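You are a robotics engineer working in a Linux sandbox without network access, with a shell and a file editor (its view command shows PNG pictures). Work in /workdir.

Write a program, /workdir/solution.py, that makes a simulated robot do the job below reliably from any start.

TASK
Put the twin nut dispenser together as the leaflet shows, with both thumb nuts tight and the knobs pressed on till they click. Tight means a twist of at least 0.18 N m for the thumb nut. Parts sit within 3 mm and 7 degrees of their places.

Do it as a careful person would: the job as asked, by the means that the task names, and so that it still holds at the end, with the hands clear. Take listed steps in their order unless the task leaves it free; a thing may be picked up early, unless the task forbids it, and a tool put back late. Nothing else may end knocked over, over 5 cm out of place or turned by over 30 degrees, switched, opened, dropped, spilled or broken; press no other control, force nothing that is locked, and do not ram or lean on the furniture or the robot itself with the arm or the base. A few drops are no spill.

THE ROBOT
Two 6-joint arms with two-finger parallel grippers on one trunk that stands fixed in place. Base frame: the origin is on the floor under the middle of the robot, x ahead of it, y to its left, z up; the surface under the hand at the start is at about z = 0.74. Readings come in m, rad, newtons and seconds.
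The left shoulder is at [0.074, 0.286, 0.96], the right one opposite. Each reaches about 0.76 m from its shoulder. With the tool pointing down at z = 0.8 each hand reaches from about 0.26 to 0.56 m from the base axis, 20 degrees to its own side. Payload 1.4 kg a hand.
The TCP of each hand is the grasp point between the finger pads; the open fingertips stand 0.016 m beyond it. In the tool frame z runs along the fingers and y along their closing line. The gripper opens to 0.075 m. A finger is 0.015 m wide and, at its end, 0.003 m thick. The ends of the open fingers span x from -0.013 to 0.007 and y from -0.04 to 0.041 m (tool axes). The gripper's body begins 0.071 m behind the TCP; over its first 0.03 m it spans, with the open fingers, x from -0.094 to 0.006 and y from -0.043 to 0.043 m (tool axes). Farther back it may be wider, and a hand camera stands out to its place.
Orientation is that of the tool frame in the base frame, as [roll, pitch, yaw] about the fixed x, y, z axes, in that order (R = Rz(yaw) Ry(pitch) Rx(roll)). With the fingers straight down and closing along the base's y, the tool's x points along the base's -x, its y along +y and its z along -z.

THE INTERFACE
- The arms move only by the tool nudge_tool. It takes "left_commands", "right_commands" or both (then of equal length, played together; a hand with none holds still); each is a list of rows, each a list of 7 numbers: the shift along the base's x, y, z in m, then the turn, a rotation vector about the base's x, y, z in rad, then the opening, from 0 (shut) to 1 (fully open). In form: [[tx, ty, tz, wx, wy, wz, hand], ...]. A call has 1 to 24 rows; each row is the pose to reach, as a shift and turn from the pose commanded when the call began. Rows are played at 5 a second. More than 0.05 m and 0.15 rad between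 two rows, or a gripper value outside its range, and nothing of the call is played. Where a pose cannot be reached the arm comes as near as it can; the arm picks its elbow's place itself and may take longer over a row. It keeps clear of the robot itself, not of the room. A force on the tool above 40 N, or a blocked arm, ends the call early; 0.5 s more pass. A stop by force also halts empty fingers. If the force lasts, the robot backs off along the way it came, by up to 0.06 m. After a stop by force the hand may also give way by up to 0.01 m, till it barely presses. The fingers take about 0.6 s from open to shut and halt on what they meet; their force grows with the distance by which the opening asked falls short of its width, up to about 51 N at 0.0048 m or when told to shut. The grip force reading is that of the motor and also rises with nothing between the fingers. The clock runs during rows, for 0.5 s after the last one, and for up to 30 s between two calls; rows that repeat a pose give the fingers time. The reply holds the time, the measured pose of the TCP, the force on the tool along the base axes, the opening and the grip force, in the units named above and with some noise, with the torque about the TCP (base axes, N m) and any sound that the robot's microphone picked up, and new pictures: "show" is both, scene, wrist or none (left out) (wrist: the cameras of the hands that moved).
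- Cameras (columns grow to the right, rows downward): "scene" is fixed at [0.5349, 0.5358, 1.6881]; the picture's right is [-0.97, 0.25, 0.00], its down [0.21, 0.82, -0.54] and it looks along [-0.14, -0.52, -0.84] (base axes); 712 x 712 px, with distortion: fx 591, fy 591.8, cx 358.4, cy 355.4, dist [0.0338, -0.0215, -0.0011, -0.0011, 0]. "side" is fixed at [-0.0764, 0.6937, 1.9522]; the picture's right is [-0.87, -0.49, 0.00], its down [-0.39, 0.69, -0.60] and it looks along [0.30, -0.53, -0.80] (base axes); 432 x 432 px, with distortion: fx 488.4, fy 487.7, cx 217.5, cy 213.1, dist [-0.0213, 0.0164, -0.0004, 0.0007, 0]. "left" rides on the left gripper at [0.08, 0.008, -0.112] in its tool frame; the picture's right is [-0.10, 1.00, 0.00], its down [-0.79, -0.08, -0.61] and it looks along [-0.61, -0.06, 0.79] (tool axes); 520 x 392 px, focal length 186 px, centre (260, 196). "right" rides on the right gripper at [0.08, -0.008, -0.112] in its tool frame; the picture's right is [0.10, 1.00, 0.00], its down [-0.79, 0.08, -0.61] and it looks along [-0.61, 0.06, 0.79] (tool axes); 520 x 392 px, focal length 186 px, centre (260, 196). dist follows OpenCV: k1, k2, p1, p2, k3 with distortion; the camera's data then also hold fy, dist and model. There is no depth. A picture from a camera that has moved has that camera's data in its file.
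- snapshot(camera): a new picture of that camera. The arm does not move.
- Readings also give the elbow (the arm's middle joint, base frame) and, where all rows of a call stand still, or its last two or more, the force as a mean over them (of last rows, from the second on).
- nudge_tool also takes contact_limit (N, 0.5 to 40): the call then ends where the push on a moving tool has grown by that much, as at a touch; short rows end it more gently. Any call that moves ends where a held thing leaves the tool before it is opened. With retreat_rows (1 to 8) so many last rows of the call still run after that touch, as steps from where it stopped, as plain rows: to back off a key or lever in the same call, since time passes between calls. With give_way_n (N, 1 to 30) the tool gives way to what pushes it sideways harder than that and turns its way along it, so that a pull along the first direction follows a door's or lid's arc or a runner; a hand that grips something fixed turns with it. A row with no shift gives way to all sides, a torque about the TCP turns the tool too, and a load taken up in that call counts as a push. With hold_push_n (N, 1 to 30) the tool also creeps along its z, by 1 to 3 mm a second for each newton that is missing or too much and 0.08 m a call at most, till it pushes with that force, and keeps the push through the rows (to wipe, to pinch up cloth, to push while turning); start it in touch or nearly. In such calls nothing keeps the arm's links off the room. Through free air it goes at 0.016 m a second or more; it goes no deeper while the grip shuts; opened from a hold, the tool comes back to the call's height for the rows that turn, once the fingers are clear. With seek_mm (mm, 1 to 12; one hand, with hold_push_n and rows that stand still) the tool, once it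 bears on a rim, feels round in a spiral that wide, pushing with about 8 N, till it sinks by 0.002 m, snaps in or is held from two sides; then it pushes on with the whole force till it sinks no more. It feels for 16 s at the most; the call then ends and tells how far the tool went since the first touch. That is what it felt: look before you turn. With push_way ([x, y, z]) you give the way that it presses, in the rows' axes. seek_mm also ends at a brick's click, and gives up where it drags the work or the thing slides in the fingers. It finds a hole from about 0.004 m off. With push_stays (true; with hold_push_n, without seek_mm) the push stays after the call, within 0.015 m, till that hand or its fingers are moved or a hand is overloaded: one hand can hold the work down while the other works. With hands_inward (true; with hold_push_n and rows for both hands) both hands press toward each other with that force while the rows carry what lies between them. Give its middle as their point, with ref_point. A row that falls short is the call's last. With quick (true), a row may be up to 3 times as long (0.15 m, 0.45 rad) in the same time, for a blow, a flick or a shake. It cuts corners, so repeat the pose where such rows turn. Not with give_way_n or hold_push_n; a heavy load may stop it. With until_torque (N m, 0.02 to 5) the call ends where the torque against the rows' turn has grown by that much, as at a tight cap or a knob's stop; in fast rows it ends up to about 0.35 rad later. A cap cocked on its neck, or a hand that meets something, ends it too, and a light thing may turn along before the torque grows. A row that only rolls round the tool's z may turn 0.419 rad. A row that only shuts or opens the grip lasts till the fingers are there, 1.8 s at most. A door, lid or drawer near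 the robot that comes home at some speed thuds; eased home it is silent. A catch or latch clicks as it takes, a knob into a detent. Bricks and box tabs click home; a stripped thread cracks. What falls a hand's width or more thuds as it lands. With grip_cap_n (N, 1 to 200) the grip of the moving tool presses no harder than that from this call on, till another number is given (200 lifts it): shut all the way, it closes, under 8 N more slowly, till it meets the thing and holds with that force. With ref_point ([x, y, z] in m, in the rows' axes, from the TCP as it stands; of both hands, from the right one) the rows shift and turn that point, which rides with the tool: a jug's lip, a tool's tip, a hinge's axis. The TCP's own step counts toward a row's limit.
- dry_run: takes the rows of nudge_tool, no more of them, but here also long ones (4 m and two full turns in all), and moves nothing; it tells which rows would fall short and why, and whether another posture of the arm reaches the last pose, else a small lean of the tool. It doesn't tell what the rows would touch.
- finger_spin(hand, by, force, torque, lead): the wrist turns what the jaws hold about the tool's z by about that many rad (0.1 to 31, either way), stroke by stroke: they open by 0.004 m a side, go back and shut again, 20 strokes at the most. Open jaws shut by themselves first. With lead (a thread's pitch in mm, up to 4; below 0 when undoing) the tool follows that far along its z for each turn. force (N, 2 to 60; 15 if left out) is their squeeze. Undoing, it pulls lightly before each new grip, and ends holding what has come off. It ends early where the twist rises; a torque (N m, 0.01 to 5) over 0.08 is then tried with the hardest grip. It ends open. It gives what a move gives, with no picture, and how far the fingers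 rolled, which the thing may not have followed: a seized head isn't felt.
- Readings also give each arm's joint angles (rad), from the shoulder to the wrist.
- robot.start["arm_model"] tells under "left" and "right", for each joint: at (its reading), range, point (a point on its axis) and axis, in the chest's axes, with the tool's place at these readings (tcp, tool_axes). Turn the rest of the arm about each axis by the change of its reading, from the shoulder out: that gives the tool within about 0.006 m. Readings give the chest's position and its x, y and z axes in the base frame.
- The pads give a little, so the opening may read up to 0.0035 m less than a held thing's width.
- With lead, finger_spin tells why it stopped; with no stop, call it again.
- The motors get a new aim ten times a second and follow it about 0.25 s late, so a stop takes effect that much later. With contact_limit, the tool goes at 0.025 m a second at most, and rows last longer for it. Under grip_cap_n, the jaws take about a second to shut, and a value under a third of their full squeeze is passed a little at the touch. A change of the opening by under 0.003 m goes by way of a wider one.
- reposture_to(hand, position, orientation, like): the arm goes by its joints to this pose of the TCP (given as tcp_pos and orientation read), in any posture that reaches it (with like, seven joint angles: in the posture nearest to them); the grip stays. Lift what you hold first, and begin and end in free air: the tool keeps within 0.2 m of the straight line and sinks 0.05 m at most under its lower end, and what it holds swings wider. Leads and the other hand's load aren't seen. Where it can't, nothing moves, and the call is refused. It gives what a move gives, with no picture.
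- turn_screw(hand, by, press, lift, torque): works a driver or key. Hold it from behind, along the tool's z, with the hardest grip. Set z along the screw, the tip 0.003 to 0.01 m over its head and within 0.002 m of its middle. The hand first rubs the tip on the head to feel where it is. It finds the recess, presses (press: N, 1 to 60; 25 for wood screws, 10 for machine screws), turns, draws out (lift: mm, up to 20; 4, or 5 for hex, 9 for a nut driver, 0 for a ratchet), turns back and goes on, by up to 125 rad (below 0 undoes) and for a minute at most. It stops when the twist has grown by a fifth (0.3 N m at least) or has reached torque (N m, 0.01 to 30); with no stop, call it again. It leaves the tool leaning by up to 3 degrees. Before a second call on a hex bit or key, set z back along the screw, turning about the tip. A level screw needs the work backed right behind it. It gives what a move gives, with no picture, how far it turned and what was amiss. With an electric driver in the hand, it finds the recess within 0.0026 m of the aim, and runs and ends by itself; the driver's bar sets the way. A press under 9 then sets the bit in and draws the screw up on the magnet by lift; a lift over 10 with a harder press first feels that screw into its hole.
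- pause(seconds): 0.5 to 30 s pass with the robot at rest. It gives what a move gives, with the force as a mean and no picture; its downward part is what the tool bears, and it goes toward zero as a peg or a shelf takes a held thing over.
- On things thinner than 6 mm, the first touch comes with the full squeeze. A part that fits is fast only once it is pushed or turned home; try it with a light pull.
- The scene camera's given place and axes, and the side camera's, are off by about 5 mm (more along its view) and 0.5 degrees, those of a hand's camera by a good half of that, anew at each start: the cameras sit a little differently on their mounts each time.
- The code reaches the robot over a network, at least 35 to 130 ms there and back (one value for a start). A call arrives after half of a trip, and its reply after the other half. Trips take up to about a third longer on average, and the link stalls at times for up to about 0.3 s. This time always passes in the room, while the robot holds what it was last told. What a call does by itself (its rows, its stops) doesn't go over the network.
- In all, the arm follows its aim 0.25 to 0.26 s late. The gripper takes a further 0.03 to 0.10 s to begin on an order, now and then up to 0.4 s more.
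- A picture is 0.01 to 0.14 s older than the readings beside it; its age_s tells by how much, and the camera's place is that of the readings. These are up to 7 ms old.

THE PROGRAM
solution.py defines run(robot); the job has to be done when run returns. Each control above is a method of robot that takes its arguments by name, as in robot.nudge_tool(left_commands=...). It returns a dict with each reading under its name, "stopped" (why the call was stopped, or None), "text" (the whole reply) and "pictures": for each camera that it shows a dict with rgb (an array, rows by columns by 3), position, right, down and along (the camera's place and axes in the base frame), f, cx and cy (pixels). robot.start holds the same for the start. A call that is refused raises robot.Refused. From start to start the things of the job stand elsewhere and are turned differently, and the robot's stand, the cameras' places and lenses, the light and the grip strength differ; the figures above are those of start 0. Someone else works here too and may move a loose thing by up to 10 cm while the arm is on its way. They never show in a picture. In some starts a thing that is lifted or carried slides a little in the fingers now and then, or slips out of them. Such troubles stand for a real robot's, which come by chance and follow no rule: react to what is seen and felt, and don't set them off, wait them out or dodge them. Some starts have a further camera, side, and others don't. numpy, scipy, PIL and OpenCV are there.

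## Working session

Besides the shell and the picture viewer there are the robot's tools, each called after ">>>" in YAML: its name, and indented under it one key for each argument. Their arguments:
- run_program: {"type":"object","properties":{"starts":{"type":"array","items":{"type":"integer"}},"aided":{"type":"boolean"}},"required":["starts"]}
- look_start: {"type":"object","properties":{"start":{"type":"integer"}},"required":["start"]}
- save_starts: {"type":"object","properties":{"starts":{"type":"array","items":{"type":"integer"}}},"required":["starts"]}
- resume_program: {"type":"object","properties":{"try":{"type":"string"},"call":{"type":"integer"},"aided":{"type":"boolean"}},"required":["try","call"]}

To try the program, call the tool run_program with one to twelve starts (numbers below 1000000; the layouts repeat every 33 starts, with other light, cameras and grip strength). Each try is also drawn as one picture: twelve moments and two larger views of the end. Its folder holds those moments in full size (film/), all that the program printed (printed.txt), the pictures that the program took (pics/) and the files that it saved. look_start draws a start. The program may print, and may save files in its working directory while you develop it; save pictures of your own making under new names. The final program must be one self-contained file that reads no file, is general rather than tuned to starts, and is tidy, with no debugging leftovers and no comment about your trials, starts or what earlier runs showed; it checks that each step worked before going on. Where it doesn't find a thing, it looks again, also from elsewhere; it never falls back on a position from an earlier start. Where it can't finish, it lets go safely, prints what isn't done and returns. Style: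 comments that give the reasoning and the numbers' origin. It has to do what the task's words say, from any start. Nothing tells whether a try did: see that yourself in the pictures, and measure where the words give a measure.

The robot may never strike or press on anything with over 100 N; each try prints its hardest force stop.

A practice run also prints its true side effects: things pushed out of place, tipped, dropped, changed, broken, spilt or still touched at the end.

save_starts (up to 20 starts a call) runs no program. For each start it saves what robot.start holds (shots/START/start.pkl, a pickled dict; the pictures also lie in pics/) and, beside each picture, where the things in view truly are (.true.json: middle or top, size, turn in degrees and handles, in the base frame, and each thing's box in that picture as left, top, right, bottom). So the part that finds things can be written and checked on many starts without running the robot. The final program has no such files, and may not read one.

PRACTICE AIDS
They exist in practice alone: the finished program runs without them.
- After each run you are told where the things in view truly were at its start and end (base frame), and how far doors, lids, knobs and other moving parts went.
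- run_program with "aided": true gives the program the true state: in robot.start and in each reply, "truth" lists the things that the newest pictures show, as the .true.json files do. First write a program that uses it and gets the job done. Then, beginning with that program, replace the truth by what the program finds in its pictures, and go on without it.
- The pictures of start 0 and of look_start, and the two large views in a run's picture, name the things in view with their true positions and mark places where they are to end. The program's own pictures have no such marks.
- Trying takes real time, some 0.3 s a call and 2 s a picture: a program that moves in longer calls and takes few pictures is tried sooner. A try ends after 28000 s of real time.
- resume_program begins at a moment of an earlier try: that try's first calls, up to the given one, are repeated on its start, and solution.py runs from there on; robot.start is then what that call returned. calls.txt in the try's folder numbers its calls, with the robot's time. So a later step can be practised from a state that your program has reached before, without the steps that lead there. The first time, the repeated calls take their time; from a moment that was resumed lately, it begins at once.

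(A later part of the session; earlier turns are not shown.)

```bash
cd /workdir && ls && wc -l src/*.py dev/*.py && cat solution.py && cat dev/ex.py
```

```text
dev
pics
runs
shots
snap
solution.py
src
start0
v
   194 src/10_geom.py
   107 src/20_parts.py
   258 src/25_arm.py
   362 src/30_vision.py
   131 src/35_search.py
   180 src/40_world.py
   274 src/50_plan.py
   187 src/60_motion.py
    94 src/65_eyes.py
   275 src/70_hands.py
   228 src/80_job.py
    23 dev/an.py
    18 dev/armerr.py
    29 dev/armfit.py
    72 dev/ba.py
    88 dev/base.py
    16 dev/colplot.py
    37 dev/colstat.py
    25 dev/core.py
    50 dev/e25.py
    11 dev/ed.py
    29 dev/eng.py
    90 dev/ex.py
    52 dev/fingerfit.py
    23 dev/fit1.py
    51 dev/harness.py
    34 dev/kin.py
    10 dev/kp.py
    17 dev/lag.py
     4 dev/lag2.py
    11 dev/lag3.py
    27 dev/looks.py
    13 dev/mk_layouts.py
    59 dev/mock.py
    61 dev/models0.py
    16 dev/mont.py
   176 dev/old_geom.py
   212 dev/old_vision.py
    12 dev/plot.py
     9 dev/pv.py
    10 dev/rd.py
   117 dev/refit.py
    11 dev/replay.py
     8 dev/show.py
    14 dev/summ.py
    23 dev/t_block.py
    18 dev/t_cam.py
     9 dev/t_cls.py
    20 dev/t_cmd.py
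    14 dev/t_est.py
    21 dev/t_find.py
    30 dev/t_hold.py
    10 dev/t_leaf.py
    10 dev/t_leaf2.py
     6 dev/t_leaf3.py
    42 dev/t_plan.py
    11 dev/t_plat.py
    18 dev/t_rack.py
    22 dev/t_survey.py
    15 dev/t_top.py
     8 dev/t_v.py
    20 dev/t_zoom.py
    20 dev/truth.py
    16 dev/view.py
    14 dev/z.py
  4072 total
import sys; sys.path.insert(0,'/workdir/dev')
from e25 import *
def run(robot): main(robot,E)
from harness import *
import resource
U=np.array([1e3]*3+[1/DEG]*3)
def f(v,n=1): return '['+' '.join(('%.'+str(n)+'f')%x for x in v)+']'
class X(Job):
    resumed=False; until=None; seat=None
    def true(s,b):
        c=[t for t in things(s.robot) if KIND.get(t['name']) is b.kind] if s.robot.truth else []
        c=[t for t in c if norm(np.array(t['centre'])-b.middle())<.04]
        return min(c,key=lambda t:norm(np.array(t['centre'])-b.middle())) if c else None
    def err(s,b):
        t,ts=s.true(b),s.true(s.world.stand)
        if not t: return ''
        if not ts or b is s.world.stand or not b.parent: return 'e-t(abs) %s'%f((b.middle()-t['centre'])*1e3)
        TS=true_bodies([ts])[0][1]; p=apply(inverse(TS),t['centre'])
        return 'e-t %s tilt %s'%(f((apply(inverse(s.world.stand.pose()),b.middle())-p)*1e3),t['tilt'])
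    def look(s,camera,*watched,**o):
        B=list(s.world.bodies); seen=super().look(camera,*watched,**o)
        cv2.imwrite('v%03d_%s.jpg'%(s.robot.n,camera),draw(s.view,s.world.bodies,1.6 if camera in s.world.arms else 1.3,txt=s.robot.n,sup=seen)[...,::-1])
        with open('looks.pkl','ab') as fl: pickle.dump((s.robot.n,camera,s.view.T,[(a.name,a.q,a.width,a.errors) for a in s.world.arms.values()],[(b.kind.name,b.pose(),isinstance(b.parent,Arm),seen.get(b)) for b in s.world.bodies]),fl)
        gone=[b.kind.name for b in B if b not in s.world.bodies]
        if gone: say('   ',s.robot.n,camera,'LOST',gone)
        if watched:
            b=watched[0]; say('   ',s.robot.n,'look',*['%s %.2f'%(x.kind.name.split()[-1],seen.get(x,-1)) for x in watched],'off '+f(s.seat.offset(b)*U) if s.seat else '',s.err(b))
        return seen
    def steer(s,arm,*a,**k):
        n=s.robot.n; r=super().steer(arm,*a,**k)
        if s.robot.n>n and not hasattr(s,'twists'): say('   ',s.robot.n,'steer',s.robot.n-n,'from %.1f'%(r*1e3),f(s.seat.offset(arm.held)*U) if s.seat and arm.held else f(step_of(inverse(a[0])@arm.pose())*U))
        return r
    def pick(s,arm,body,grip):
        s.seat=None; say('  pick',body.kind.name,arm.name,'tilt',grip.tilt,'w %.1f'%(grip.width*1e3),'at',f(body.middle(),3),'trust %.2f'%body.root().trust)
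        super().pick(arm,body,grip); say('    width %.1f'%(arm.width*1e3),'in hand',f(difference(body.local,inverse(grip.T))*U))
    def put_down(s,arm,pose): s.seat=None; say('  put down',f(pose[:3,3],3)); super().put_down(arm,pose)
    def insert(s,arm,seat): s.seat=seat; super().insert(arm,seat)
    def enter(s,arm,seat):
        r=super().enter(arm,seat); say('   ',s.robot.n,'enter',r,f(seat.offset(arm.held)*U)); return r
    def rub(s,arm,*a): say('   ',s.robot.n,'RUB from',f(s.seat.offset(arm.held)*U)); super().rub(arm,*a)
    def press(s,arm,seat):
        r=super().press(arm,seat); say('   ',s.robot.n,'press',r,f(seat.offset(arm.held)*U),s.reply[arm.name+'_wrist_force']); return r
    def sweep(s,nut):
        s.seat=None; r=super().sweep(nut); say('  sweep',r[0].name,r[1].tilt,r[3]/DEG); return r
    def play(s,arm,c,openings=None,**k):
        super().play(arm,c,openings,**k)
        if k.get('quick') and openings is None: s.twists.append('%.2f'%s.reply[arm.name+'_moment'][2])
        elif k.get('quick'): s.twists.append('|')
    def guard(s,fn,*a):
        try: return fn(*a)
        except Trouble as t: say('  TROUBLE',s.robot.n,t); s.troubles.append('%d %s'%(s.robot.n,str(t)[:60])); raise
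    def recover(s): s.guard(super().recover)
    def advance(s,seats):
        checkpoint(s,seats[0].kind.name)
        if seats[0].kind is s.until: raise KeyboardInterrupt
        s.guard(super().advance,seats)
    def screw(s,seat):
        checkpoint(s,'screw'); s.twists=[]
        try: s.guard(super().screw,seat)
        finally: say('    twists',*s.twists); del s.twists
        say('    nut',f(seat.body.local[:3,3]*1e3),s.err(seat.body))
    def survey(s):
        if not s.resumed: super().survey(); say('survey',*['%s:%d'%(b.kind.name.split()[-1][:4],b.trust*100) for b in s.world.kit if not b.parent],'table',s.world.table)
    def assemble(s):
        for x in s.seats:
            if x.body and x.kind is NUT and x.local[2,3]>.1: s.persist(s.screw,x)
        super().assemble()
    def set_aside(s,body,*a): say('  set aside',body.kind.name); return super().set_aside(body,*a)
    def face_front(s): checkpoint(s,'turn'); s.seat=None; s.guard(super().face_front); say('    stand',f(s.world.stand.pose()[:2,3],3),'%.0f'%(yaw_of(s.world.stand.pose())/DEG),s.true(s.world.stand))
    def grasp_for(s,poses): r=super().grasp_for(poses); say('  twirl',r[0].name,r[1].tilt,r[1].width,r[2],'of',len(poses),f(poses[0][:2,3],3),f(poses[-1][:2,3],3)); return r
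    def follow(s,arm,st,*a,**k):
        super().follow(arm,st,*a,**k)
        if arm.load.any(): say('   ',s.robot.n,'lag',f(difference(arm.tool(st[-1]),arm.pose())*U),'wrench',f(np.linalg.solve(arm.steering(frame(s.world.stand.pose()[:3,3])).T,arm.load*STIFFNESS)),s.reply[arm.name+'_wrist_force'],s.reply[arm.name+'_moment'],'w %.1f'%(arm.width*1e3))
    def regain(s,arm): c=arm.command-arm.q; super().regain(arm); say('   ',s.robot.n,'regain')
def audit(s):
    T=things(s.robot) if s.robot.truth else []; S=[t for t in T if t['name']=='dispenser stand']
    if S:
        TS=true_bodies(S)[0][1]
        for t in T: say('  end',t['name'],f(apply(inverse(TS),t['centre'])*1e3),'yaw %.0f'%(wrap(t['yaw']*DEG-yaw_of(TS))/DEG),'tilt',t['tilt'])
def main(robot,cls=X,until=None):
    robot=Logged(robot); t0=time.time(); resumed=robot.start['time_s']>0
    if resumed: robot.start=dict(robot.start,pictures=robot.start.get('pictures') or {})
    j=cls(robot); j.troubles=[]
    if resumed: restore(j,robot); j.resumed=True; robot.start=dict(robot.start,pictures={'scene':None})
    j.until=until
    try: j.assemble(); msg='DONE'
    except Trouble as t: msg='FAILED '+str(t)
    except KeyboardInterrupt: msg='until'
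    except Exception: msg='CRASH '+traceback.format_exc()[-200:]; say(traceback.format_exc())
    say(msg)
    try: j.finish(); j.look('scene'); audit(j)
    except Exception: msg+=' FINISH '+traceback.format_exc()[-100:]
    print(msg,'| placed',sum(s.body is not None for s in j.seats),'| t %.0f wall %.0f cpu %.0f MB %d'%(robot.t,time.time()-t0,time.process_time(),resource.getrusage(0).ru_maxrss/1024),'|',j.troubles)
```

```bash
cd /workdir && cat src/10_geom.py src/20_parts.py
```

```text
import cv2
import numpy as np
from scipy.spatial import KDTree
from scipy.spatial.transform import Rotation

MM = 0.001
DEG = np.pi / 180
EX, EY, EZ = np.eye(3)
TABLE = 0.74
# Materials. VAGUE hides what is behind it but has no edges that could be trusted.
NOTHING, VAGUE, BLACK, ORANGE, METAL, WHITE, BLUE, RED, GREEN, CLEAR, WOOD, YELLOW = range(12)


# ------------------------------------------------------------------ rigid motions

def rot(vector):
    return cv2.Rodrigues(np.asarray(vector, float).reshape(3, 1))[0]


def rotvec(matrix):
    return Rotation.from_matrix(matrix).as_rotvec()


def frame(p=(0, 0, 0), R=None):
    T = np.eye(4)
    T[:3, 3] = p
    if R is not None:
        T[:3, :3] = R
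    return T


def turned(vector):
    return frame(R=rot(vector))


def at(x, y, z):
    return frame(np.array([x, y, z]) * MM)


def planar(x, y, z, yaw):
    return frame((x, y, z), rot(yaw * EZ))


def inverse(T):
    return frame(-T[:3, :3].T @ T[:3, 3], T[:3, :3].T)


def apply(T, points):
    """The points moved by T, which may be a stack of poses."""
    points = np.asarray(points, float)
    shift = T[..., :3, 3] if points.ndim == 1 else T[..., None, :3, 3]
    return points @ np.swapaxes(T[..., :3, :3], -1, -2) + shift


def hinge(axis, angle, place=(0, 0, 0)):
    """Poses at a place, turned about axis 0, 1 or 2 by each of the angles."""
    i, j = (axis + 1) % 3, (axis + 2) % 3
    T = np.tile(frame(place), np.shape(angle) + (1, 1))
    T[..., i, i] = T[..., j, j] = np.cos(angle)
    T[..., j, i] = np.sin(angle)
    T[..., i, j] = -T[..., j, i]
    return T


def adjoint(T):
    """Takes a small step (shift, turn) in T's own axes to the same motion about the outer origin."""
    A = np.kron(np.eye(2), T[:3, :3])
    A[:3, 3:] = np.cross(T[:3, 3], T[:3, :3].T).T
    return A


def stepped(step):
    return frame(step[:3], rot(step[3:]))


def step_of(T):
    return np.r_[T[:3, 3], rotvec(T[:3, :3])]


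def shifted(T, shift):
    return frame(shift) @ T


def nudged(T, step):
    """T shifted by step[:3] and turned about its own origin by step[3:], both in the outer axes."""
    return frame(T[:3, 3] + step[:3], rot(step[3:]) @ T[:3, :3])


def difference(A, B):
    """The step that nudges B onto A."""
    return np.r_[A[:3, 3] - B[:3, 3], rotvec(A[:3, :3] @ B[:3, :3].T)]


def yaw_of(T):
    return np.arctan2(T[1, 0], T[0, 0])


def wrap(angle, period=2 * np.pi):
    return (angle + period / 2) % period - period / 2


def norm(v):
    return float(np.linalg.norm(v))


def ramp(x, zero, one):
    return np.clip((x - zero) / (one - zero), 0, 1)


def spread(shift, turn):
    """Six standard deviations from millimetres and degrees, each one number or three."""
    return np.r_[np.broadcast_to(shift, 3) * MM, np.broadcast_to(turn, 3) * DEG]


# ------------------------------------------------------------------ meshes (given in mm)

def circle(r, z, x=0, y=0, n=24):
    a = (np.arange(n) / n - 1 / 8) * 2 * np.pi
    return np.c_[x + r * np.cos(a), y + r * np.sin(a), np.full(n, z)]


def rectangle(w, d, z, x=0, y=0, n=4):
    corners = np.array([[1, -1], [1, 1], [-1, 1], [-1, -1], [1, -1]]) * [w / 2, d / 2] + [x, y]
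    t = np.arange(n) * 4 / n
    return np.c_[np.interp(t, range(5), corners[:, 0]), np.interp(t, range(5), corners[:, 1]), np.full(n, z)]


def loft(stuff, *rings, tube=False):
    """A solid skinned over rings that run up its outside (and, for a tube, down its inside)."""
    n, m = len(rings[0]), len(rings)
    faces = []
    for k in range(m if tube else m - 1):
        a, b = k * n, (k + 1) % m * n
        for i in range(n):
            j = (i + 1) % n
            faces += [(a + i, a + j, b + j), (a + i, b + j, b + i)]
    if not tube:
        top = (m - 1) * n
        for i in range(1, n - 1):
            faces += [(0, i + 1, i), (top, top + i, top + i + 1)]
    return np.vstack(rings), np.array(faces), stuff


def block(stuff, x0, x1, y0, y1, z0, z1):
    return loft(stuff, *[rectangle(x1 - x0, y1 - y0, z, (x0 + x1) / 2, (y0 + y1) / 2) for z in (z0, z1)])


def lathe(stuff, profile, x=0, n=24, tube=False):
    return loft(stuff, *[circle(r, z, x, n=n) for r, z in profile], tube=tube)


def stack(stuff, profile, x=0, y=0, tube=False):
    return loft(stuff, *[rectangle(w, d, z, x, y) for w, d, z in profile], tube=tube)


def placed(solid, T):
    return apply(T, solid[0]), solid[1], solid[2]


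class Mesh:
    """A union of solids, with the edges that can show in a picture."""

    def __init__(self, *solids):
        starts = np.cumsum([0] + [len(s[0]) for s in solids])
        self.points = np.vstack([s[0] for s in solids]) * MM
        self.faces = np.vstack([s[1] + k for s, k in zip(solids, starts)])
        self.stuff = np.concatenate([np.full(len(s[1]), s[2]) for s in solids])
        a, b, c = self.points[self.faces].transpose(1, 0, 2)
        self.normals = np.cross(b - a, c - a)
        self.normals /= np.linalg.norm(self.normals, axis=1, keepdims=True) + 1e-18
        sides = {}
        for f, (i, j, k) in enumerate(self.faces.tolist()):
            for pair in (i, j), (j, k), (k, i):
                sides.setdefault((min(pair), max(pair)), []).append(f)
        edges = np.array([(*pair, *fs) for pair, fs in sides.items() if len(fs) == 2])
        bend = np.einsum("ij,ij->i", self.normals[edges[:, 2]], self.normals[edges[:, 3]])
        self.edges = edges[bend < 0.9995]
        # Gentler bends are facets of a round surface: they show only as its outline.
        self.sharp = bend[bend < 0.9995] < np.cos(24 * DEG)
        self.low, self.high = self.points.min(0), self.points.max(0)

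    def specks(self, count):
        """Points spread as evenly as can be over the surface, and their materials."""
        random = np.random.default_rng(0)
        corners = self.points[self.faces]
        area = np.linalg.norm(np.cross(corners[:, 1] - corners[:, 0], corners[:, 2] - corners[:, 0]), axis=1)
        area *= np.where(self.stuff == VAGUE, 1e-9, 1)
        faces = random.choice(len(area), 30 * count, p=area / area.sum())
        points = np.einsum("ij,ijk->ik", random.dirichlet((1, 1, 1), len(faces)), corners[faces])
        chosen, apart = [], np.linalg.norm(points - points.mean(0), axis=1) + 1
        for _ in range(count):
            chosen.append(apart.argmax())
            apart = np.minimum(apart, np.linalg.norm(points - points[chosen[-1]], axis=1))
        return points[chosen], self.stuff[faces[chosen]]


# ------------------------------------------------------------------ the kit
# Sizes are in mm, measured by fitting these models to pictures of the kit. Each part's axes are those that it
# has in the finished dispenser, seen from the front: x to the right, y to the back, z up from its underside.

ALONG_Y = turned(-90 * DEG * EX)
STUD, STATION = 118, 48
DECK, POST_TOP, PLATE_TOP, STUD_TOP = 16, 88, 98, 110


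def stand_solids():
    yield stack(BLACK, [(269.5, 112, 3.5), (269.5, 112, DECK - 1.2), (267, 109.5, DECK)], 0, -11.6)
    for s in -1, 1:
        yield stack(ORANGE, [(22, 72, DECK), (22, 52, POST_TOP)], s * STUD)
        yield lathe(METAL, [(3, POST_TOP), (3, STUD_TOP - 1), (2, STUD_TOP)], s * STUD, n=16)
        yield lathe(BLACK, [(27.5, DECK), (27.5, 22.7), (23.4, 22.7), (23.4, DECK)], s * STATION, tube=True)
        yield stack(BLACK, [(61, 11, DECK), (61, 11, 26), (57, 7, 26), (57, 7, DECK)], s * STATION, -57, True)


def plate_solids():
    for s in -1, 1:
        yield loft(METAL, *[rectangle(85, 54, z, s * 42.5) for z in (0, 9.8)],
                   *[rectangle(33.2, 33.2, z, s * STATION) for z in (9.8, 0)], tube=True)
        yield loft(METAL, *[rectangle(46, 54, z, s * 108, n=16) for z in (0, 9.8)],
                   *[circle(3.6, z, s * STUD, n=16) for z in (9.8, 0)], tube=True)


def housing_solids():
    yield stack(BLACK, [(27, 27, 0), (31.8, 31.8, 2), (31.8, 31.8, 23), (57.8, 47.8, 23), (57.8, 47.8, 36)])
    yield block(VAGUE, -25, 25, -20, 20, 36, 37)
    # The notched walls, section by section; their top is chamfered on the outside.
    top = [(-28.9, 61.4), (-27.4, 63.3), (-7.7, 63.3), (-6.6, 61.4), (-4.31, 57.2), (-4.3, 45.8)]
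    sections = [np.array([(x, 19.9, 36), (x, 23.9, 36), (x, 23.9, min(z - 0.01, 61.4)), (x, 22.4 if z > 62 else 23.9, z),
                          (x, 19.9, z)]) for x, z in top + [(-x, z) for x, z in top[::-1]]]
    side = [rectangle(w, 39.8, z, 24.9 + w / 2) for w, z in ((4, 36), (4, 61.4), (2.5, 63.3))]
    for T in hinge(2, [0, np.pi]):
        yield placed(loft(BLACK, *sections), T)
        yield placed(loft(BLACK, *side), T)


def wheel_solids():
    """The wheel's origin is on its shaft, in the middle of the vanes."""
    solids = [lathe(WHITE, [(2.8, -44.7), (4.1, -43.2), (4.1, -18.2)], n=16), lathe(WHITE, [(4.1, 18.2), (4.1, 27.2)], n=16),
              lathe(BLUE, [(7.8, -18.2), (7.8, 18.2)], n=16)]
    solids += [placed(block(BLUE, -19.8, 19.8, -1.3, 1.3, -18.2, 18.2), turned(k * 60 * DEG * EZ)) for k in range(3)]
    return [placed(solid, ALONG_Y) for solid in solids]


def hopper_solids():
    yield stack(CLEAR, [(64.8, 54.2, 0), (64.8, 54.2, 7.3), (85.5, 55.3, 39.4), (85.5, 55.3, 103.8)])
    yield stack(WHITE, [(85.8, 55.4, 103.8), (85.8, 55.4, 108.1), (85, 54.6, 108.1), (85, 54.6, 103.8)], tube=True)


def lid_solids(colour):
    yield stack(colour, [(74, 43.6, 0), (78.2, 47.8, 2), (78.2, 47.8, 8.5), (87.5, 56.7, 8.5), (87.5, 56.7, 11.8),
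                         (35, 12.8, 11.8), (35, 12.8, 26.7), (33.4, 11.2, 27.7)])


def ticket_solids(colour):
    yield block(colour, -27.1, 27.1, -1.7, 1.7, 0, 42)
    yield block(YELLOW, 1.2, 23.7, -1.75, 0, 15.5, 37.2)


def leaflet_solids():
    """An A3 sheet that leans back by 30 degrees, and the foot that it stands on."""
    yield placed(block(WHITE, -210, 210, 0, 3, 0, 298), hinge(0, -30 * DEG, (0, 0, 2)))
    yield block(VAGUE, -210, 210, 10, 190, 0, 3)
    yield stack(VAGUE, [(300, 170, 3), (300, 10, 200)], 0, 125)


class Kind:
    """A part's shape, and the boxes (x0, x1, y0, y1, z0, z1) that the robot keeps clear of.

    period is the turn about z after which it looks the same (0: it is round); rest is the height of its origin
    where it is laid out."""

    def __init__(self, name, solids, boxes=None, period=360, rest=0):
        self.name, self.solids, self.period, self.rest = name, list(solids), period * DEG, rest * MM
        self.mesh = Mesh(*self.solids)
        self.boxes = np.array(boxes).reshape(-1, 3, 2) * MM if boxes else np.c_[self.mesh.low, self.mesh.high][None]
        self.middle = (self.mesh.low + self.mesh.high) / 2
        self.radius = norm(self.mesh.high - self.mesh.low) / 2
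        self.specks, self.speck_stuff = self.mesh.specks(48)


STAND = Kind("stand", stand_solids(), [
    (-135, 135, -68, 45, 0, 16), (-78, 78, -63, 28, 16, 26), (107, 129, -36, 36, 16, 52), (-129, -107, -36, 36, 16, 52),
    (107, 129, -31, 31, 52, 88), (-129, -107, -31, 31, 52, 88), (115, 121, -3, 3, 88, 110), (-121, -115, -3, 3, 88, 110)])
PLATE = Kind("bridge plate", plate_solids(), period=180)
CUP = Kind("cup", [lathe(WHITE, [(22, 0), (22.4, 8), (27.25, 41.6), (24.7, 41.6), (20, 4)], n=32)], period=0)
NUT = Kind("thumb nut", [lathe(BLACK, [(12.8, 5.4), (12.8, 15.4), (3.2, 15.9), (3.2, 5.4)], tube=True),
                         lathe(WOOD, [(6.9, 0), (6.9, 5.4)], n=16)], period=0)
HOUSING = Kind("housing", housing_solids(), [
    (-15, 15, -15, 15, 0, 23), (-29, 29, -24, 24, 23, 40), (-29, -25, -24, 24, 40, 63), (25, 29, -24, 24, 40, 63),
    (-29, 29, -24, -20, 40, 63), (-29, 29, 20, 24, 40, 63)], 180)
WHEEL = Kind("paddle wheel", wheel_solids(), [(-20, 20, -19, 19, -18, 18), (-4, 4, -45, 27, -4, 4)], rest=17.8)
KNOB = Kind("knob", [lathe(ORANGE, [(15, 0), (15, 12.1), (13.3, 12.6), (13.3, 17.1), (12.6, 18)])], period=0)
HOPPER = Kind("hopper", hopper_solids(),
              [(-33, 33, -28, 28, 0, 10), (-38, 38, -28, 28, 10, 24), (-43, 43, -28, 28, 24, 108)], 180)
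LID_BOXES = [(-38, 38, -23, 23, 0, 8), (-44, 44, -28.5, 28.5, 8, 12), (-17, 17, -6, 6, 12, 27)]
RED_LID = Kind("red lid", lid_solids(RED), LID_BOXES, 180)
GREEN_LID = Kind("green lid", lid_solids(GREEN), LID_BOXES, 180)
RED_TICKET = Kind("red ticket", ticket_solids(RED))
GREEN_TICKET = Kind("green ticket", ticket_solids(GREEN))
RACK = Kind("ticket rack", [block(VAGUE, -77, 77, -18, -3, 0, 18), block(VAGUE, -77, 77, 3, 18, 0, 18)])
LEAFLET = Kind("leaflet", leaflet_solids(), [(-210, 210, 0.577 * z, 190, z, z + 26) for z in range(0, 260, 26)])
```

```bash
cd /workdir && cat src/25_arm.py src/40_world.py
```

```text
# ------------------------------------------------------------------ what is known, and how well

class Node:
    """Something with a pose that the pictures can correct. Its errors fill one slot of the shared covariance."""

    slot, trust = slice(0, 0), 1.0

    def motion(self):
        """How the node moves (about the base's origin) with each of the estimated errors."""
        J = self.parent.motion() if self.parent else np.zeros((6, Belief.SIZE))
        J[:, self.slot] += adjoint(self.pose())[:, :self.slot.stop - self.slot.start]
        return J

    def __init__(self, local, parent=None):
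        self.local, self.parent = local, parent

    def pose(self):
        return self.parent.pose() @ self.local if self.parent else self.local

    def correct(self, step):
        self.local = self.local @ stepped(step)

    def root(self):
        return self.parent.root() if self.parent else self


class Body(Node):
    """A thing on the table. trust tells how well the latest pictures bore it out; at 0 its place is not known."""

    def __init__(self, kind, local, parent=None):
        super().__init__(local, parent)
        self.kind, self.trust, self.source = kind, 0.0, None

    def middle(self):
        return apply(self.pose(), self.kind.middle)

    def shape(self):
        return self.kind.mesh, self.pose()


class Belief:
    """One Kalman filter over the arms' errors, the cameras' mounts and the parts' poses."""

    SIZE = 2 * 21 + 6 * (4 + 20)

    def __init__(self):
        self.P = np.zeros((self.SIZE, self.SIZE))
        self.nodes = []

    def add(self, node, sd):
        start = self.nodes[-1].slot.stop if self.nodes else 0
        node.slot = slice(start, start + len(sd))
        self.nodes.append(node)
        self.loosen(node, sd)
        return node

    def forget(self, node, sd, about=None):
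        self.P[node.slot], self.P[:, node.slot] = 0, 0
        self.loosen(node, sd, about)

    def loosen(self, node, sd, about=None):
        """Adds doubt: sd is given in the node's own axes, or in those of the pose about."""
        root = np.diag(sd) if about is None else adjoint(inverse(node.pose()) @ about) * sd
        self.P[node.slot, node.slot] += root @ root.T

    def correct(self, change):
        for node in self.nodes:
            node.correct(change[node.slot])

    def attach(self, body, parent, pose):
        """From now on the body, at this pose, moves with this parent (None: the table)."""
        F = np.eye(self.SIZE)
        F[body.slot] = adjoint(inverse(pose)) @ (body.motion() - (parent.motion() if parent else 0))
        self.P = F @ self.P @ F.T
        body.parent, body.local = parent, inverse(parent.pose()) @ pose if parent else pose

    def impose(self, body, pose, sd, about):
        """Takes in that the body has this pose on its parent; sd is infinite where that is not known."""
        rows = adjoint(inverse(about) @ body.pose()) / sd[:, None]
        miss = step_of(inverse(about) @ pose @ inverse(body.pose()) @ about) / sd
        H = np.zeros_like(self.P)
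        H[body.slot, body.slot] = rows.T @ rows
        self.P = self.narrowed(H)
        self.correct(self.P[:, body.slot] @ rows.T @ miss)

    def narrowed(self, information):
        P = np.linalg.solve(np.eye(self.SIZE) + self.P @ information, self.P)
        return (P + P.T) / 2


# ------------------------------------------------------------------ the arms
# Lengths and joint ranges are those of robot.start["arm_model"]; the left arm mirrors the right.

LIMITS = np.array([[-2.583, 3.019], [-1.536, 2.059], [0.035, 3.054], [-1.536, 1.536], [0.035, 3.107], [-2.059, 2.059]])
UPPER, FORE, CRANK, WRIST = 0.264, 0.245, 0.06, 0.074
DOWN = turned(np.pi * EY)
FLANGE = at(-44, 0, -166.3) @ DOWN
OPEN = 0.075
# Measured on this robot, joint by joint: how far the command has to lead (rad) before friction lets the joint
# follow, how far from its aim the joint then comes to rest, and its torque (N m) for each rad that it trails.
BAND = np.array([7, 17, 12, 12, 10, 8]) * 1e-3
SCATTER = np.array([2.5, 4, 6, 3, 2.5, 2]) * 1e-3
STIFFNESS = np.array([80, 80, 80, 10, 10, 10])
# A finger as the hand's camera shows it, in mm: z, x of its far edge, y of its inner and outer face.
FIN = [(-66, -85, 3.5, 26.5), (-50, -63, 3, 24), (-25, -42, 2, 14.3), (-12, -29, 1, 7.7), (-4, -21, 0.3, 6.2),
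       (6, -13, 0.1, 4.1), (14.4, -4, 0, 2.5)]
FINGERS = [Kind("finger", [loft(BLACK, *[rectangle(6.2 - x, y1 - y0, z, (6.2 + x) / 2, s * (y0 + y1) / 2)
                                         for z, x, y0, y1 in FIN]),
                           block(VAGUE, -96, 9, *sorted((0, s * 32)), -82, -62)]) for s in (1, -1)]
# Boxes round the upper arm, forearm, wrist and hand, to tell what they hide in a picture.
HIDING = {1: Mesh(block(VAGUE, -50, 50, -55, 55, -50, 310)), 2: Mesh(block(VAGUE, -50, 290, -48, 48, -20, 110)),
          3: Mesh(block(VAGUE, -50, 105, -50, 50, -115, 45)),
          5: Mesh(block(VAGUE, -96, 10, -48, 48, -108, -66), block(VAGUE, -84, -4, -40, 40, -175, -100))}
CAMERA_CASE = Mesh(block(VAGUE, 0, 102, -26, 26, -145, -92))
# Balls (x, y, z, radius) that fill the same links of the left arm and one finger, to keep them clear of the room.
# The links' are 5 mm too thick, since they are placed less exactly than the fingers.
BALLS = {
    2: [(x, 0, 60, 47) for x in (0, 60, 120, 180, 245)],
    3: [(0, 0, -50, 47), (62, 0, -74, 47)],
    5: [(x, y, -87, 22) for x in (-10, -44, -78) for y in (-28, 0, 28)]
    + [(-44, 0, -122, 41), (-44, 0, -160, 41), (85, 8, -118, 21), (55, 6, -122, 13), (25, 4, -125, 13)]}
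FIN_BALLS = np.array([(x, (y0 + y1) / 2, z, (y1 - y0) / 2) for z, far, y0, y1 in [*FIN, (-38, -53, 2.5, 19)]
                      for x in np.linspace(far + (y1 - y0) / 2, 6.2 - (y1 - y0) / 2, 3)]) * MM
# The robot's own deck, pole and the arms' feet, in the base frame.
TRUNK = np.array([(-150, 160, -470, 470, 740, 830), (-100, 0, -50, 50, 830, 1700),
                  (15, 105, 255, 345, 830, 930), (15, 105, -345, -255, 830, 930)])
TRUNK_SHAPE = Mesh(*[block(VAGUE, *box) for box in TRUNK]), np.eye(4)


def links(side, q):
    """Frames of the six links for joint angles q (or a stack of them); the last is the tool's."""
    q = np.moveaxis(q, -1, 0)
    frames = [hinge(2, side * q[0], (0.06, -0.3 * side, 0.96))]
    for joint in (hinge(1, q[1], (0.02, 0, 0)), hinge(1, q[2] - np.pi / 2, (0, 0, UPPER)),
                  hinge(1, q[3] - np.pi / 2, (FORE, 0, CRANK)), hinge(0, side * (np.pi / 2 - q[4]), (0, 0, -WRIST)),
                  hinge(2, -side * q[5]) @ FLANGE):
        frames.append(frames[-1] @ joint)
    return frames


def angles(side, T):
    """Joint angles for tool poses T, and the length that the arm has to spare (below 0: out of reach)."""
    T = T @ inverse(FLANGE)
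    x, y, z = np.moveaxis(T[..., :3, 3] - (0.06, -0.3 * side, 0.96), -1, 0)
    azimuth = np.arctan2(y, x)
    T = hinge(2, -azimuth) @ T
    pitch, lean = np.arctan2(T[..., 0, 2], T[..., 2, 2]), -np.arcsin(np.clip(T[..., 1, 2], -1, 1))
    T = hinge(0, -lean) @ hinge(1, -pitch) @ T
    out, up = np.hypot(x, y) + WRIST * np.sin(pitch) - 0.02, z + WRIST * np.cos(pitch)
    far, fore = np.hypot(out, up), np.hypot(FORE, CRANK)
    shoulder = np.arctan2(out, up) - np.arccos(np.clip((UPPER ** 2 + far ** 2 - fore ** 2) / (2 * UPPER * far), -1, 1))
    elbow = np.arccos(np.clip((far ** 2 - UPPER ** 2 - fore ** 2) / (2 * UPPER * fore), -1, 1)) + np.arctan2(CRANK, FORE)
    q = [side * azimuth, shoulder, elbow, wrap(pitch - shoulder - elbow + np.pi), np.pi / 2 - side * lean,
         -side * np.arctan2(T[..., 1, 0], T[..., 0, 0])]
    return np.stack(q, -1), UPPER + fore - far


def levers(q):
    """How strongly the arm's weight bends the shoulder, elbow and wrist."""
    fore = q[..., 1] + q[..., 2] - np.pi / 2
    hand = -0.12 * np.sin(fore + q[..., 3] - np.pi / 2)
    reach = FORE * np.cos(fore) + CRANK * np.sin(fore)
    zero = np.zeros_like(hand)
    return np.stack([zero, UPPER * np.sin(q[..., 1]) + 0.6 * reach + 0.3 * hand, reach + 0.6 * hand, hand, zero, zero], -1)


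class Arm(Node):
    """Where an arm truly is for its readings: its foot, its joints' zeros and their bending are estimated,
    and a last small error at the tool (the wobble) that fades as the arm moves on."""

    PRIOR = np.r_[spread(10, 0.8), np.array([2, 2, 2, 3.5, 2.5, 2.5]) * DEG, [0.06] * 3, np.zeros(6)]
    WOBBLE = spread(0.9, 0.3)

    def __init__(self, name, reply):
        self.name, self.side = name, 1 if name == "right" else -1
        self.parent = self.held = self.grip = None
        self.foot = np.array([0.06, -0.3 * self.side, 0.96])
        self.errors = np.zeros(21)
        self.read(reply)
        self.command, self.opening, self.load = self.q.copy(), min(self.width, OPEN), np.zeros(6)
        self.unlearn()

    def unlearn(self):
        # Rows are steps from the commanded pose, which is not told: after a stop the arm is astray from it.
        self.astray = False
        # How far each joint hangs off its command and how far friction makes it trail, with their covariance.
        self.sag, self.band = np.zeros(6), BAND.copy()
        self.doubt = [np.eye(2) * (0.2 * band) ** 2 for band in BAND]

    def read(self, reply):
        self.told = frame(reply[self.name + "_tcp_pos"],
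                          Rotation.from_euler("xyz", reply[self.name + "_orientation"]).as_matrix())
        # The tool's pose is given with more digits than the joints' angles are.
        self.q = angles(self.side, self.told)[0]
        self.width = reply[self.name + "_width"]

    def holds(self):
        return self.width > 0.4 * self.grip.width

    def correct(self, step):
        self.errors = self.errors + step

    def base(self):
        return shifted(stepped(self.errors[:6]), self.foot) @ frame(-self.foot)

    def bent(self, q):
        return self.errors[6:12] + levers(q) * np.r_[0, self.errors[12:15], 0, 0]

    def frames(self, q):
        base = self.base()
        frames = [base @ link for link in links(self.side, q + self.bent(q))]
        return frames[:5] + [frames[5] @ stepped(self.errors[15:])]

    def tool(self, q):
        return self.frames(q)[5]

    def pose(self):
        return self.tool(self.q)

    def solve(self, T):
        """The readings at which the tool truly is at T, and the reach to spare."""
        true, spare = angles(self.side, inverse(self.base()) @ T @ inverse(stepped(self.errors[15:])))
        return true - self.bent(true - self.bent(true)), spare

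    def screws(self, q):
        """The motion about the base's origin for a turn of each joint."""
        frames = self.frames(q)
        frames[5] = frames[5] @ inverse(FLANGE)
        signs = self.side, 1, 1, 1, -self.side, -self.side
        return np.array([s * adjoint(T)[:, 3 + axis] for T, axis, s in zip(frames, (2, 1, 1, 1, 0, 2), signs)]).T

    def steering(self, pose):
        """How a pose that rides on the tool moves, in its own axes, for a turn of each joint."""
        return adjoint(inverse(pose)) @ self.screws(self.q)

    def motion(self):
        screws = self.screws(self.q)
        J = np.zeros((6, Belief.SIZE))
        J[:, self.slot] = np.c_[adjoint(frame(self.foot)), screws, (screws * levers(self.q))[:, 1:4], adjoint(self.pose())]
        return J

    def fingers(self):
        return [Body(kind, frame(s * self.width / 2 * EY), self) for kind, s in zip(FINGERS, (1, -1))]

    def shapes(self, own_camera):
        frames = self.frames(self.q)
        return ([(mesh, frames[k]) for k, mesh in HIDING.items()] + [finger.shape() for finger in self.fingers()]
                + [(CAMERA_CASE, frames[5])] * (not own_camera))

    def balls(self, q, width):
        """Centres and radii of the balls that fill the arm; the fingers' come last."""
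        frames = self.frames(q)
        groups = [(frames[k], np.array(balls) * (1, -self.side, 1, 1) * MM) for k, balls in BALLS.items()]
        groups += [(frames[5], (FIN_BALLS + (0, width / 2, 0, 0)) * (1, s, 1, 1)) for s in (1, -1)]
        return (np.concatenate([apply(T, balls[:, :3]) for T, balls in groups], -2),
                np.concatenate([balls[:, 3] for _, balls in groups]))


# ------------------------------------------------------------------ the robot's picture of the room

# Large things first: what they explain of a picture is not mistaken for a smaller one.
KIT = [STAND, LEAFLET, PLATE, RED_LID, GREEN_LID, HOUSING, HOUSING, WHEEL, WHEEL, HOPPER, HOPPER, RACK, CUP, CUP,
       KNOB, KNOB, NUT, NUT]
# These run along the table, to within so many degrees.
FACING = {LEAFLET: 0, STAND: 49, RACK: 49}
# These are modelled only well enough to keep clear of them.
SCENERY = LEAFLET, RACK


class World:
    LOST, SURE = 0.22, 0.62

    def __init__(self, start):
        self.belief = Belief()
        self.arms = {name: self.belief.add(Arm(name, start), Arm.PRIOR) for name in ("left", "right")}
        for arm in self.arms.values():
            self.drift(arm, np.inf)
        self.cameras, self.woods, self.table = {}, {}, None
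        self.kit = [self.belief.add(Body(kind, np.eye(4)), np.zeros(6)) for kind in KIT]
        self.stand, self.rack = self.of(STAND)[0], self.of(RACK)[0]
        for kind, x in (GREEN_TICKET, -43), (RED_TICKET, 43):
            self.kit.append(self.belief.add(Body(kind, at(x, 0, 8), self.rack), spread((3, 1, 0.3), (2, 0.2, 1.5))))

    @property
    def bodies(self):
        """Those whose place is known."""
        return [body for body in self.kit if body.root().trust]

    def of(self, kind):
        return [body for body in self.kit if body.kind is kind]

    def missing(self, trust=0):
        return [body for body in self.kit if not body.parent and body.trust <= trust]

    def drift(self, arm, way):
        """After the tool has gone this way (m), less is known of its wobble."""
        kept = np.exp(-way / 0.15)
        slot = slice(arm.slot.start + 15, arm.slot.stop)
        P = self.belief.P
        P[slot] *= kept
        P[:, slot] *= kept
        P[slot, slot] += np.diag(Arm.WOBBLE ** 2 * (1 - kept ** 2))
        arm.errors[15:] *= kept

    def read(self, reply):
        for arm in self.arms.values():
            before = arm.told
            arm.read(reply)
            step = difference(arm.told, before)
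            self.drift(arm, norm(step[:3]) + 0.2 * norm(step[3:]))

    def lay(self, body, pose, shift, turn):
        """The body lies on the table at about this pose (mm, degrees)."""
        body.parent, body.local = None, pose
        self.belief.forget(body, spread((shift, shift, 0.2), (0.1, 0.1, turn)), frame(body.middle()))

    def stir(self, body, size=1.0):
        """The body may have slid: between the pads, in its seat or on the table."""
        if isinstance(body.parent, Arm):
            self.belief.loosen(body, size * spread((5, 1, 5), (2, 9, 3)), body.parent.pose())
        elif body.parent:
            self.belief.loosen(body, size * spread(3.5, 4))
        else:
            turn = min(10, 0.4 / body.kind.radius)
            self.belief.loosen(body, size * spread((8, 8, 0), (0, 0, turn)), frame(body.middle()))

    def view(self, name, picture):
        view, arm = View(picture), self.arms.get(name)
        if name not in self.cameras:
            # How far the cameras sit from their told places is given with the robot's description.
            mount = Node(inverse(arm.told) @ view.T, arm) if arm else Node(view.T)
            self.cameras[name] = self.belief.add(mount, spread(2.7, 0.3) if arm else spread((5, 5, 9), 0.5))
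        view.camera = self.cameras[name]
        view.T = view.camera.pose()
        view.blockers = [TRUNK_SHAPE] + [shape for other in self.arms.values() for shape in other.shapes(other is arm)]
        wood = view.wood_colour()
        if wood is not None:
            self.woods[name] = wood
        view.classify(self.woods.get(name, np.array([165, 153, 122])))
        return view

    def fit(self, view, fingers=False):
        """Fits the bodies to a view. Gives, for each that it should show, how well it bears the body out and how
        much that counts."""
        shown = [body for body in self.bodies if self.in_view(view, body)]
        fitted, blockers = [body for body in shown if body.kind not in SCENERY], view.blockers
        if fingers:
            meshes = [kind.mesh for kind in FINGERS]
            view.blockers = [s for s in blockers if s[0] not in meshes or norm(s[1][:3, 3] - view.T[:3, 3]) > 0.17]
            fitted += view.camera.parent.fingers()
        fit = Fit(self.belief, view, fitted, [body for body in shown if body not in fitted])
        view.blockers, seen, weight = blockers, {}, {}
        for body in [body for body in shown if body in fit.support]:
            colour, visible = colours(view, body.kind, body.pose(), [b.shape() for b in shown if b is not body])
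            if visible > 0.25:
                seen[body] = fit.support[body] * ramp(colour, 0.1, 0.45)
                weight[body] = 0.6 * ramp(visible, 0.3, 0.8) * ramp(fit.length[body], 0, 120)
        return seen, weight

    def absorb(self, name, picture, watched=(), fingers=False):
        """Takes in a picture. The watched bodies are sought farther off if they do not fit where they were."""
        view = self.view(name, picture)
        seen, weight = self.fit(view, fingers)
        slid = [body for body in watched if seen.get(body, 1) < 0.6]
        for body in slid:
            self.stir(body)
        if slid:
            seen, weight = self.fit(view, fingers)
        # A picture that fits nothing may be at fault itself.
        if any(quality > Fit.GOOD and body.root() is not view.camera.root() for body, quality in seen.items()):
            for body in seen:
                judged = self.rack if body.parent is self.rack else body
                if judged.trust and not judged.parent:
                    judged.trust += weight[body] * (seen[body] - judged.trust) * (1 if judged is body else 0.5)
                    judged.trust *= judged.trust > self.LOST
        return view, seen

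    @staticmethod
    def in_view(view, body):
        local = apply(inverse(view.T), body.middle())
        size = view.f * body.kind.radius / max(local[2], 0.02)
        return local[2] > -body.kind.radius and size > 6 and view.inside(view.pixels(local), -1.5 * size - 15)

    def with_load(self, body):
        """One shape for a body and all that it carries."""
        parts = [(b.kind, inverse(body.pose()) @ b.pose()) for b in self.kit if b.root() is body]
        if len(parts) == 1:
            return body.kind
        return Kind(body.kind.name, [placed(solid, frame(T[:3, 3] / MM, T[:3, :3])) for kind, T in parts for solid in kind.solids])

    def refit(self, view, bodies):
        fitted = [body for body in self.bodies if body.root() in bodies and body.kind not in SCENERY]
        if fitted:
            Fit(self.belief, view, fitted, [body for body in self.bodies if body not in fitted])

    def review(self, view, body):
        """Turns a body on the table if a close view shows that it was taken for its rival. Tells whether it did."""
        if body.kind.name not in RIVALS or body.parent:
            return False
        quality, pose = Search(view, self.table, [b.shape() for b in self.bodies if b is not body]).settle(body.kind, body.pose())
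        wrong = quality > Fit.GOOD and norm(difference(pose, body.pose())[3:]) > 1
        if wrong:
            self.lay(body, pose, 3, 3)
            self.refit(view, [body])
        return wrong

    def discover(self, view, least):
        """Places the missing bodies that fit the view at least so well, and doubtful ones that fit better elsewhere."""
        if self.table is None:
            self.table = view.table()
        search, found = None, []
        for body in self.missing(self.SURE):
            if body is not self.stand and not self.stand.trust:
                break
            if body.trust and body.kind in (STAND, LEAFLET):
                continue
            search = search or Search(view, self.table, [b.shape() for b in self.bodies])
            kind, region, limit = self.with_load(body), self.table.copy(), FACING.get(body.kind)
            yaws = None if limit is None else (np.arange(-limit, limit + 1, 7) - 90) * DEG
            x, y = self.stand.pose()[:2, 3]
            if kind is LEAFLET:
                # It stands behind the stand. Its white is that of the wall, so only the wood round it places it.
                quality, pose = Search(view, (-9, 9, -9, 9), search.known).find(
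                    kind, (x + 0.06, x + 0.25, y - 0.25, y + 0.25), yaws=yaws, most=1)
            else:
                # Farther along the table lies somebody else's work.
                region[2:] = np.clip(region[2:], y - 0.7, y + 0.7) if self.stand.trust else region[2:]
                quality, pose = search.find(kind, region, yaws=yaws)
            # These three have colours and sizes that nothing else has.
            quality = np.sqrt(quality) if body.kind in FACING else quality
            if quality > max(least, body.trust + 0.2):
                self.lay(body, pose, 12, 6 if kind.period else 0)
                body.trust = quality
                found.append(body)
                search.explain([(kind.mesh, pose)])
        self.refit(view, found)
```

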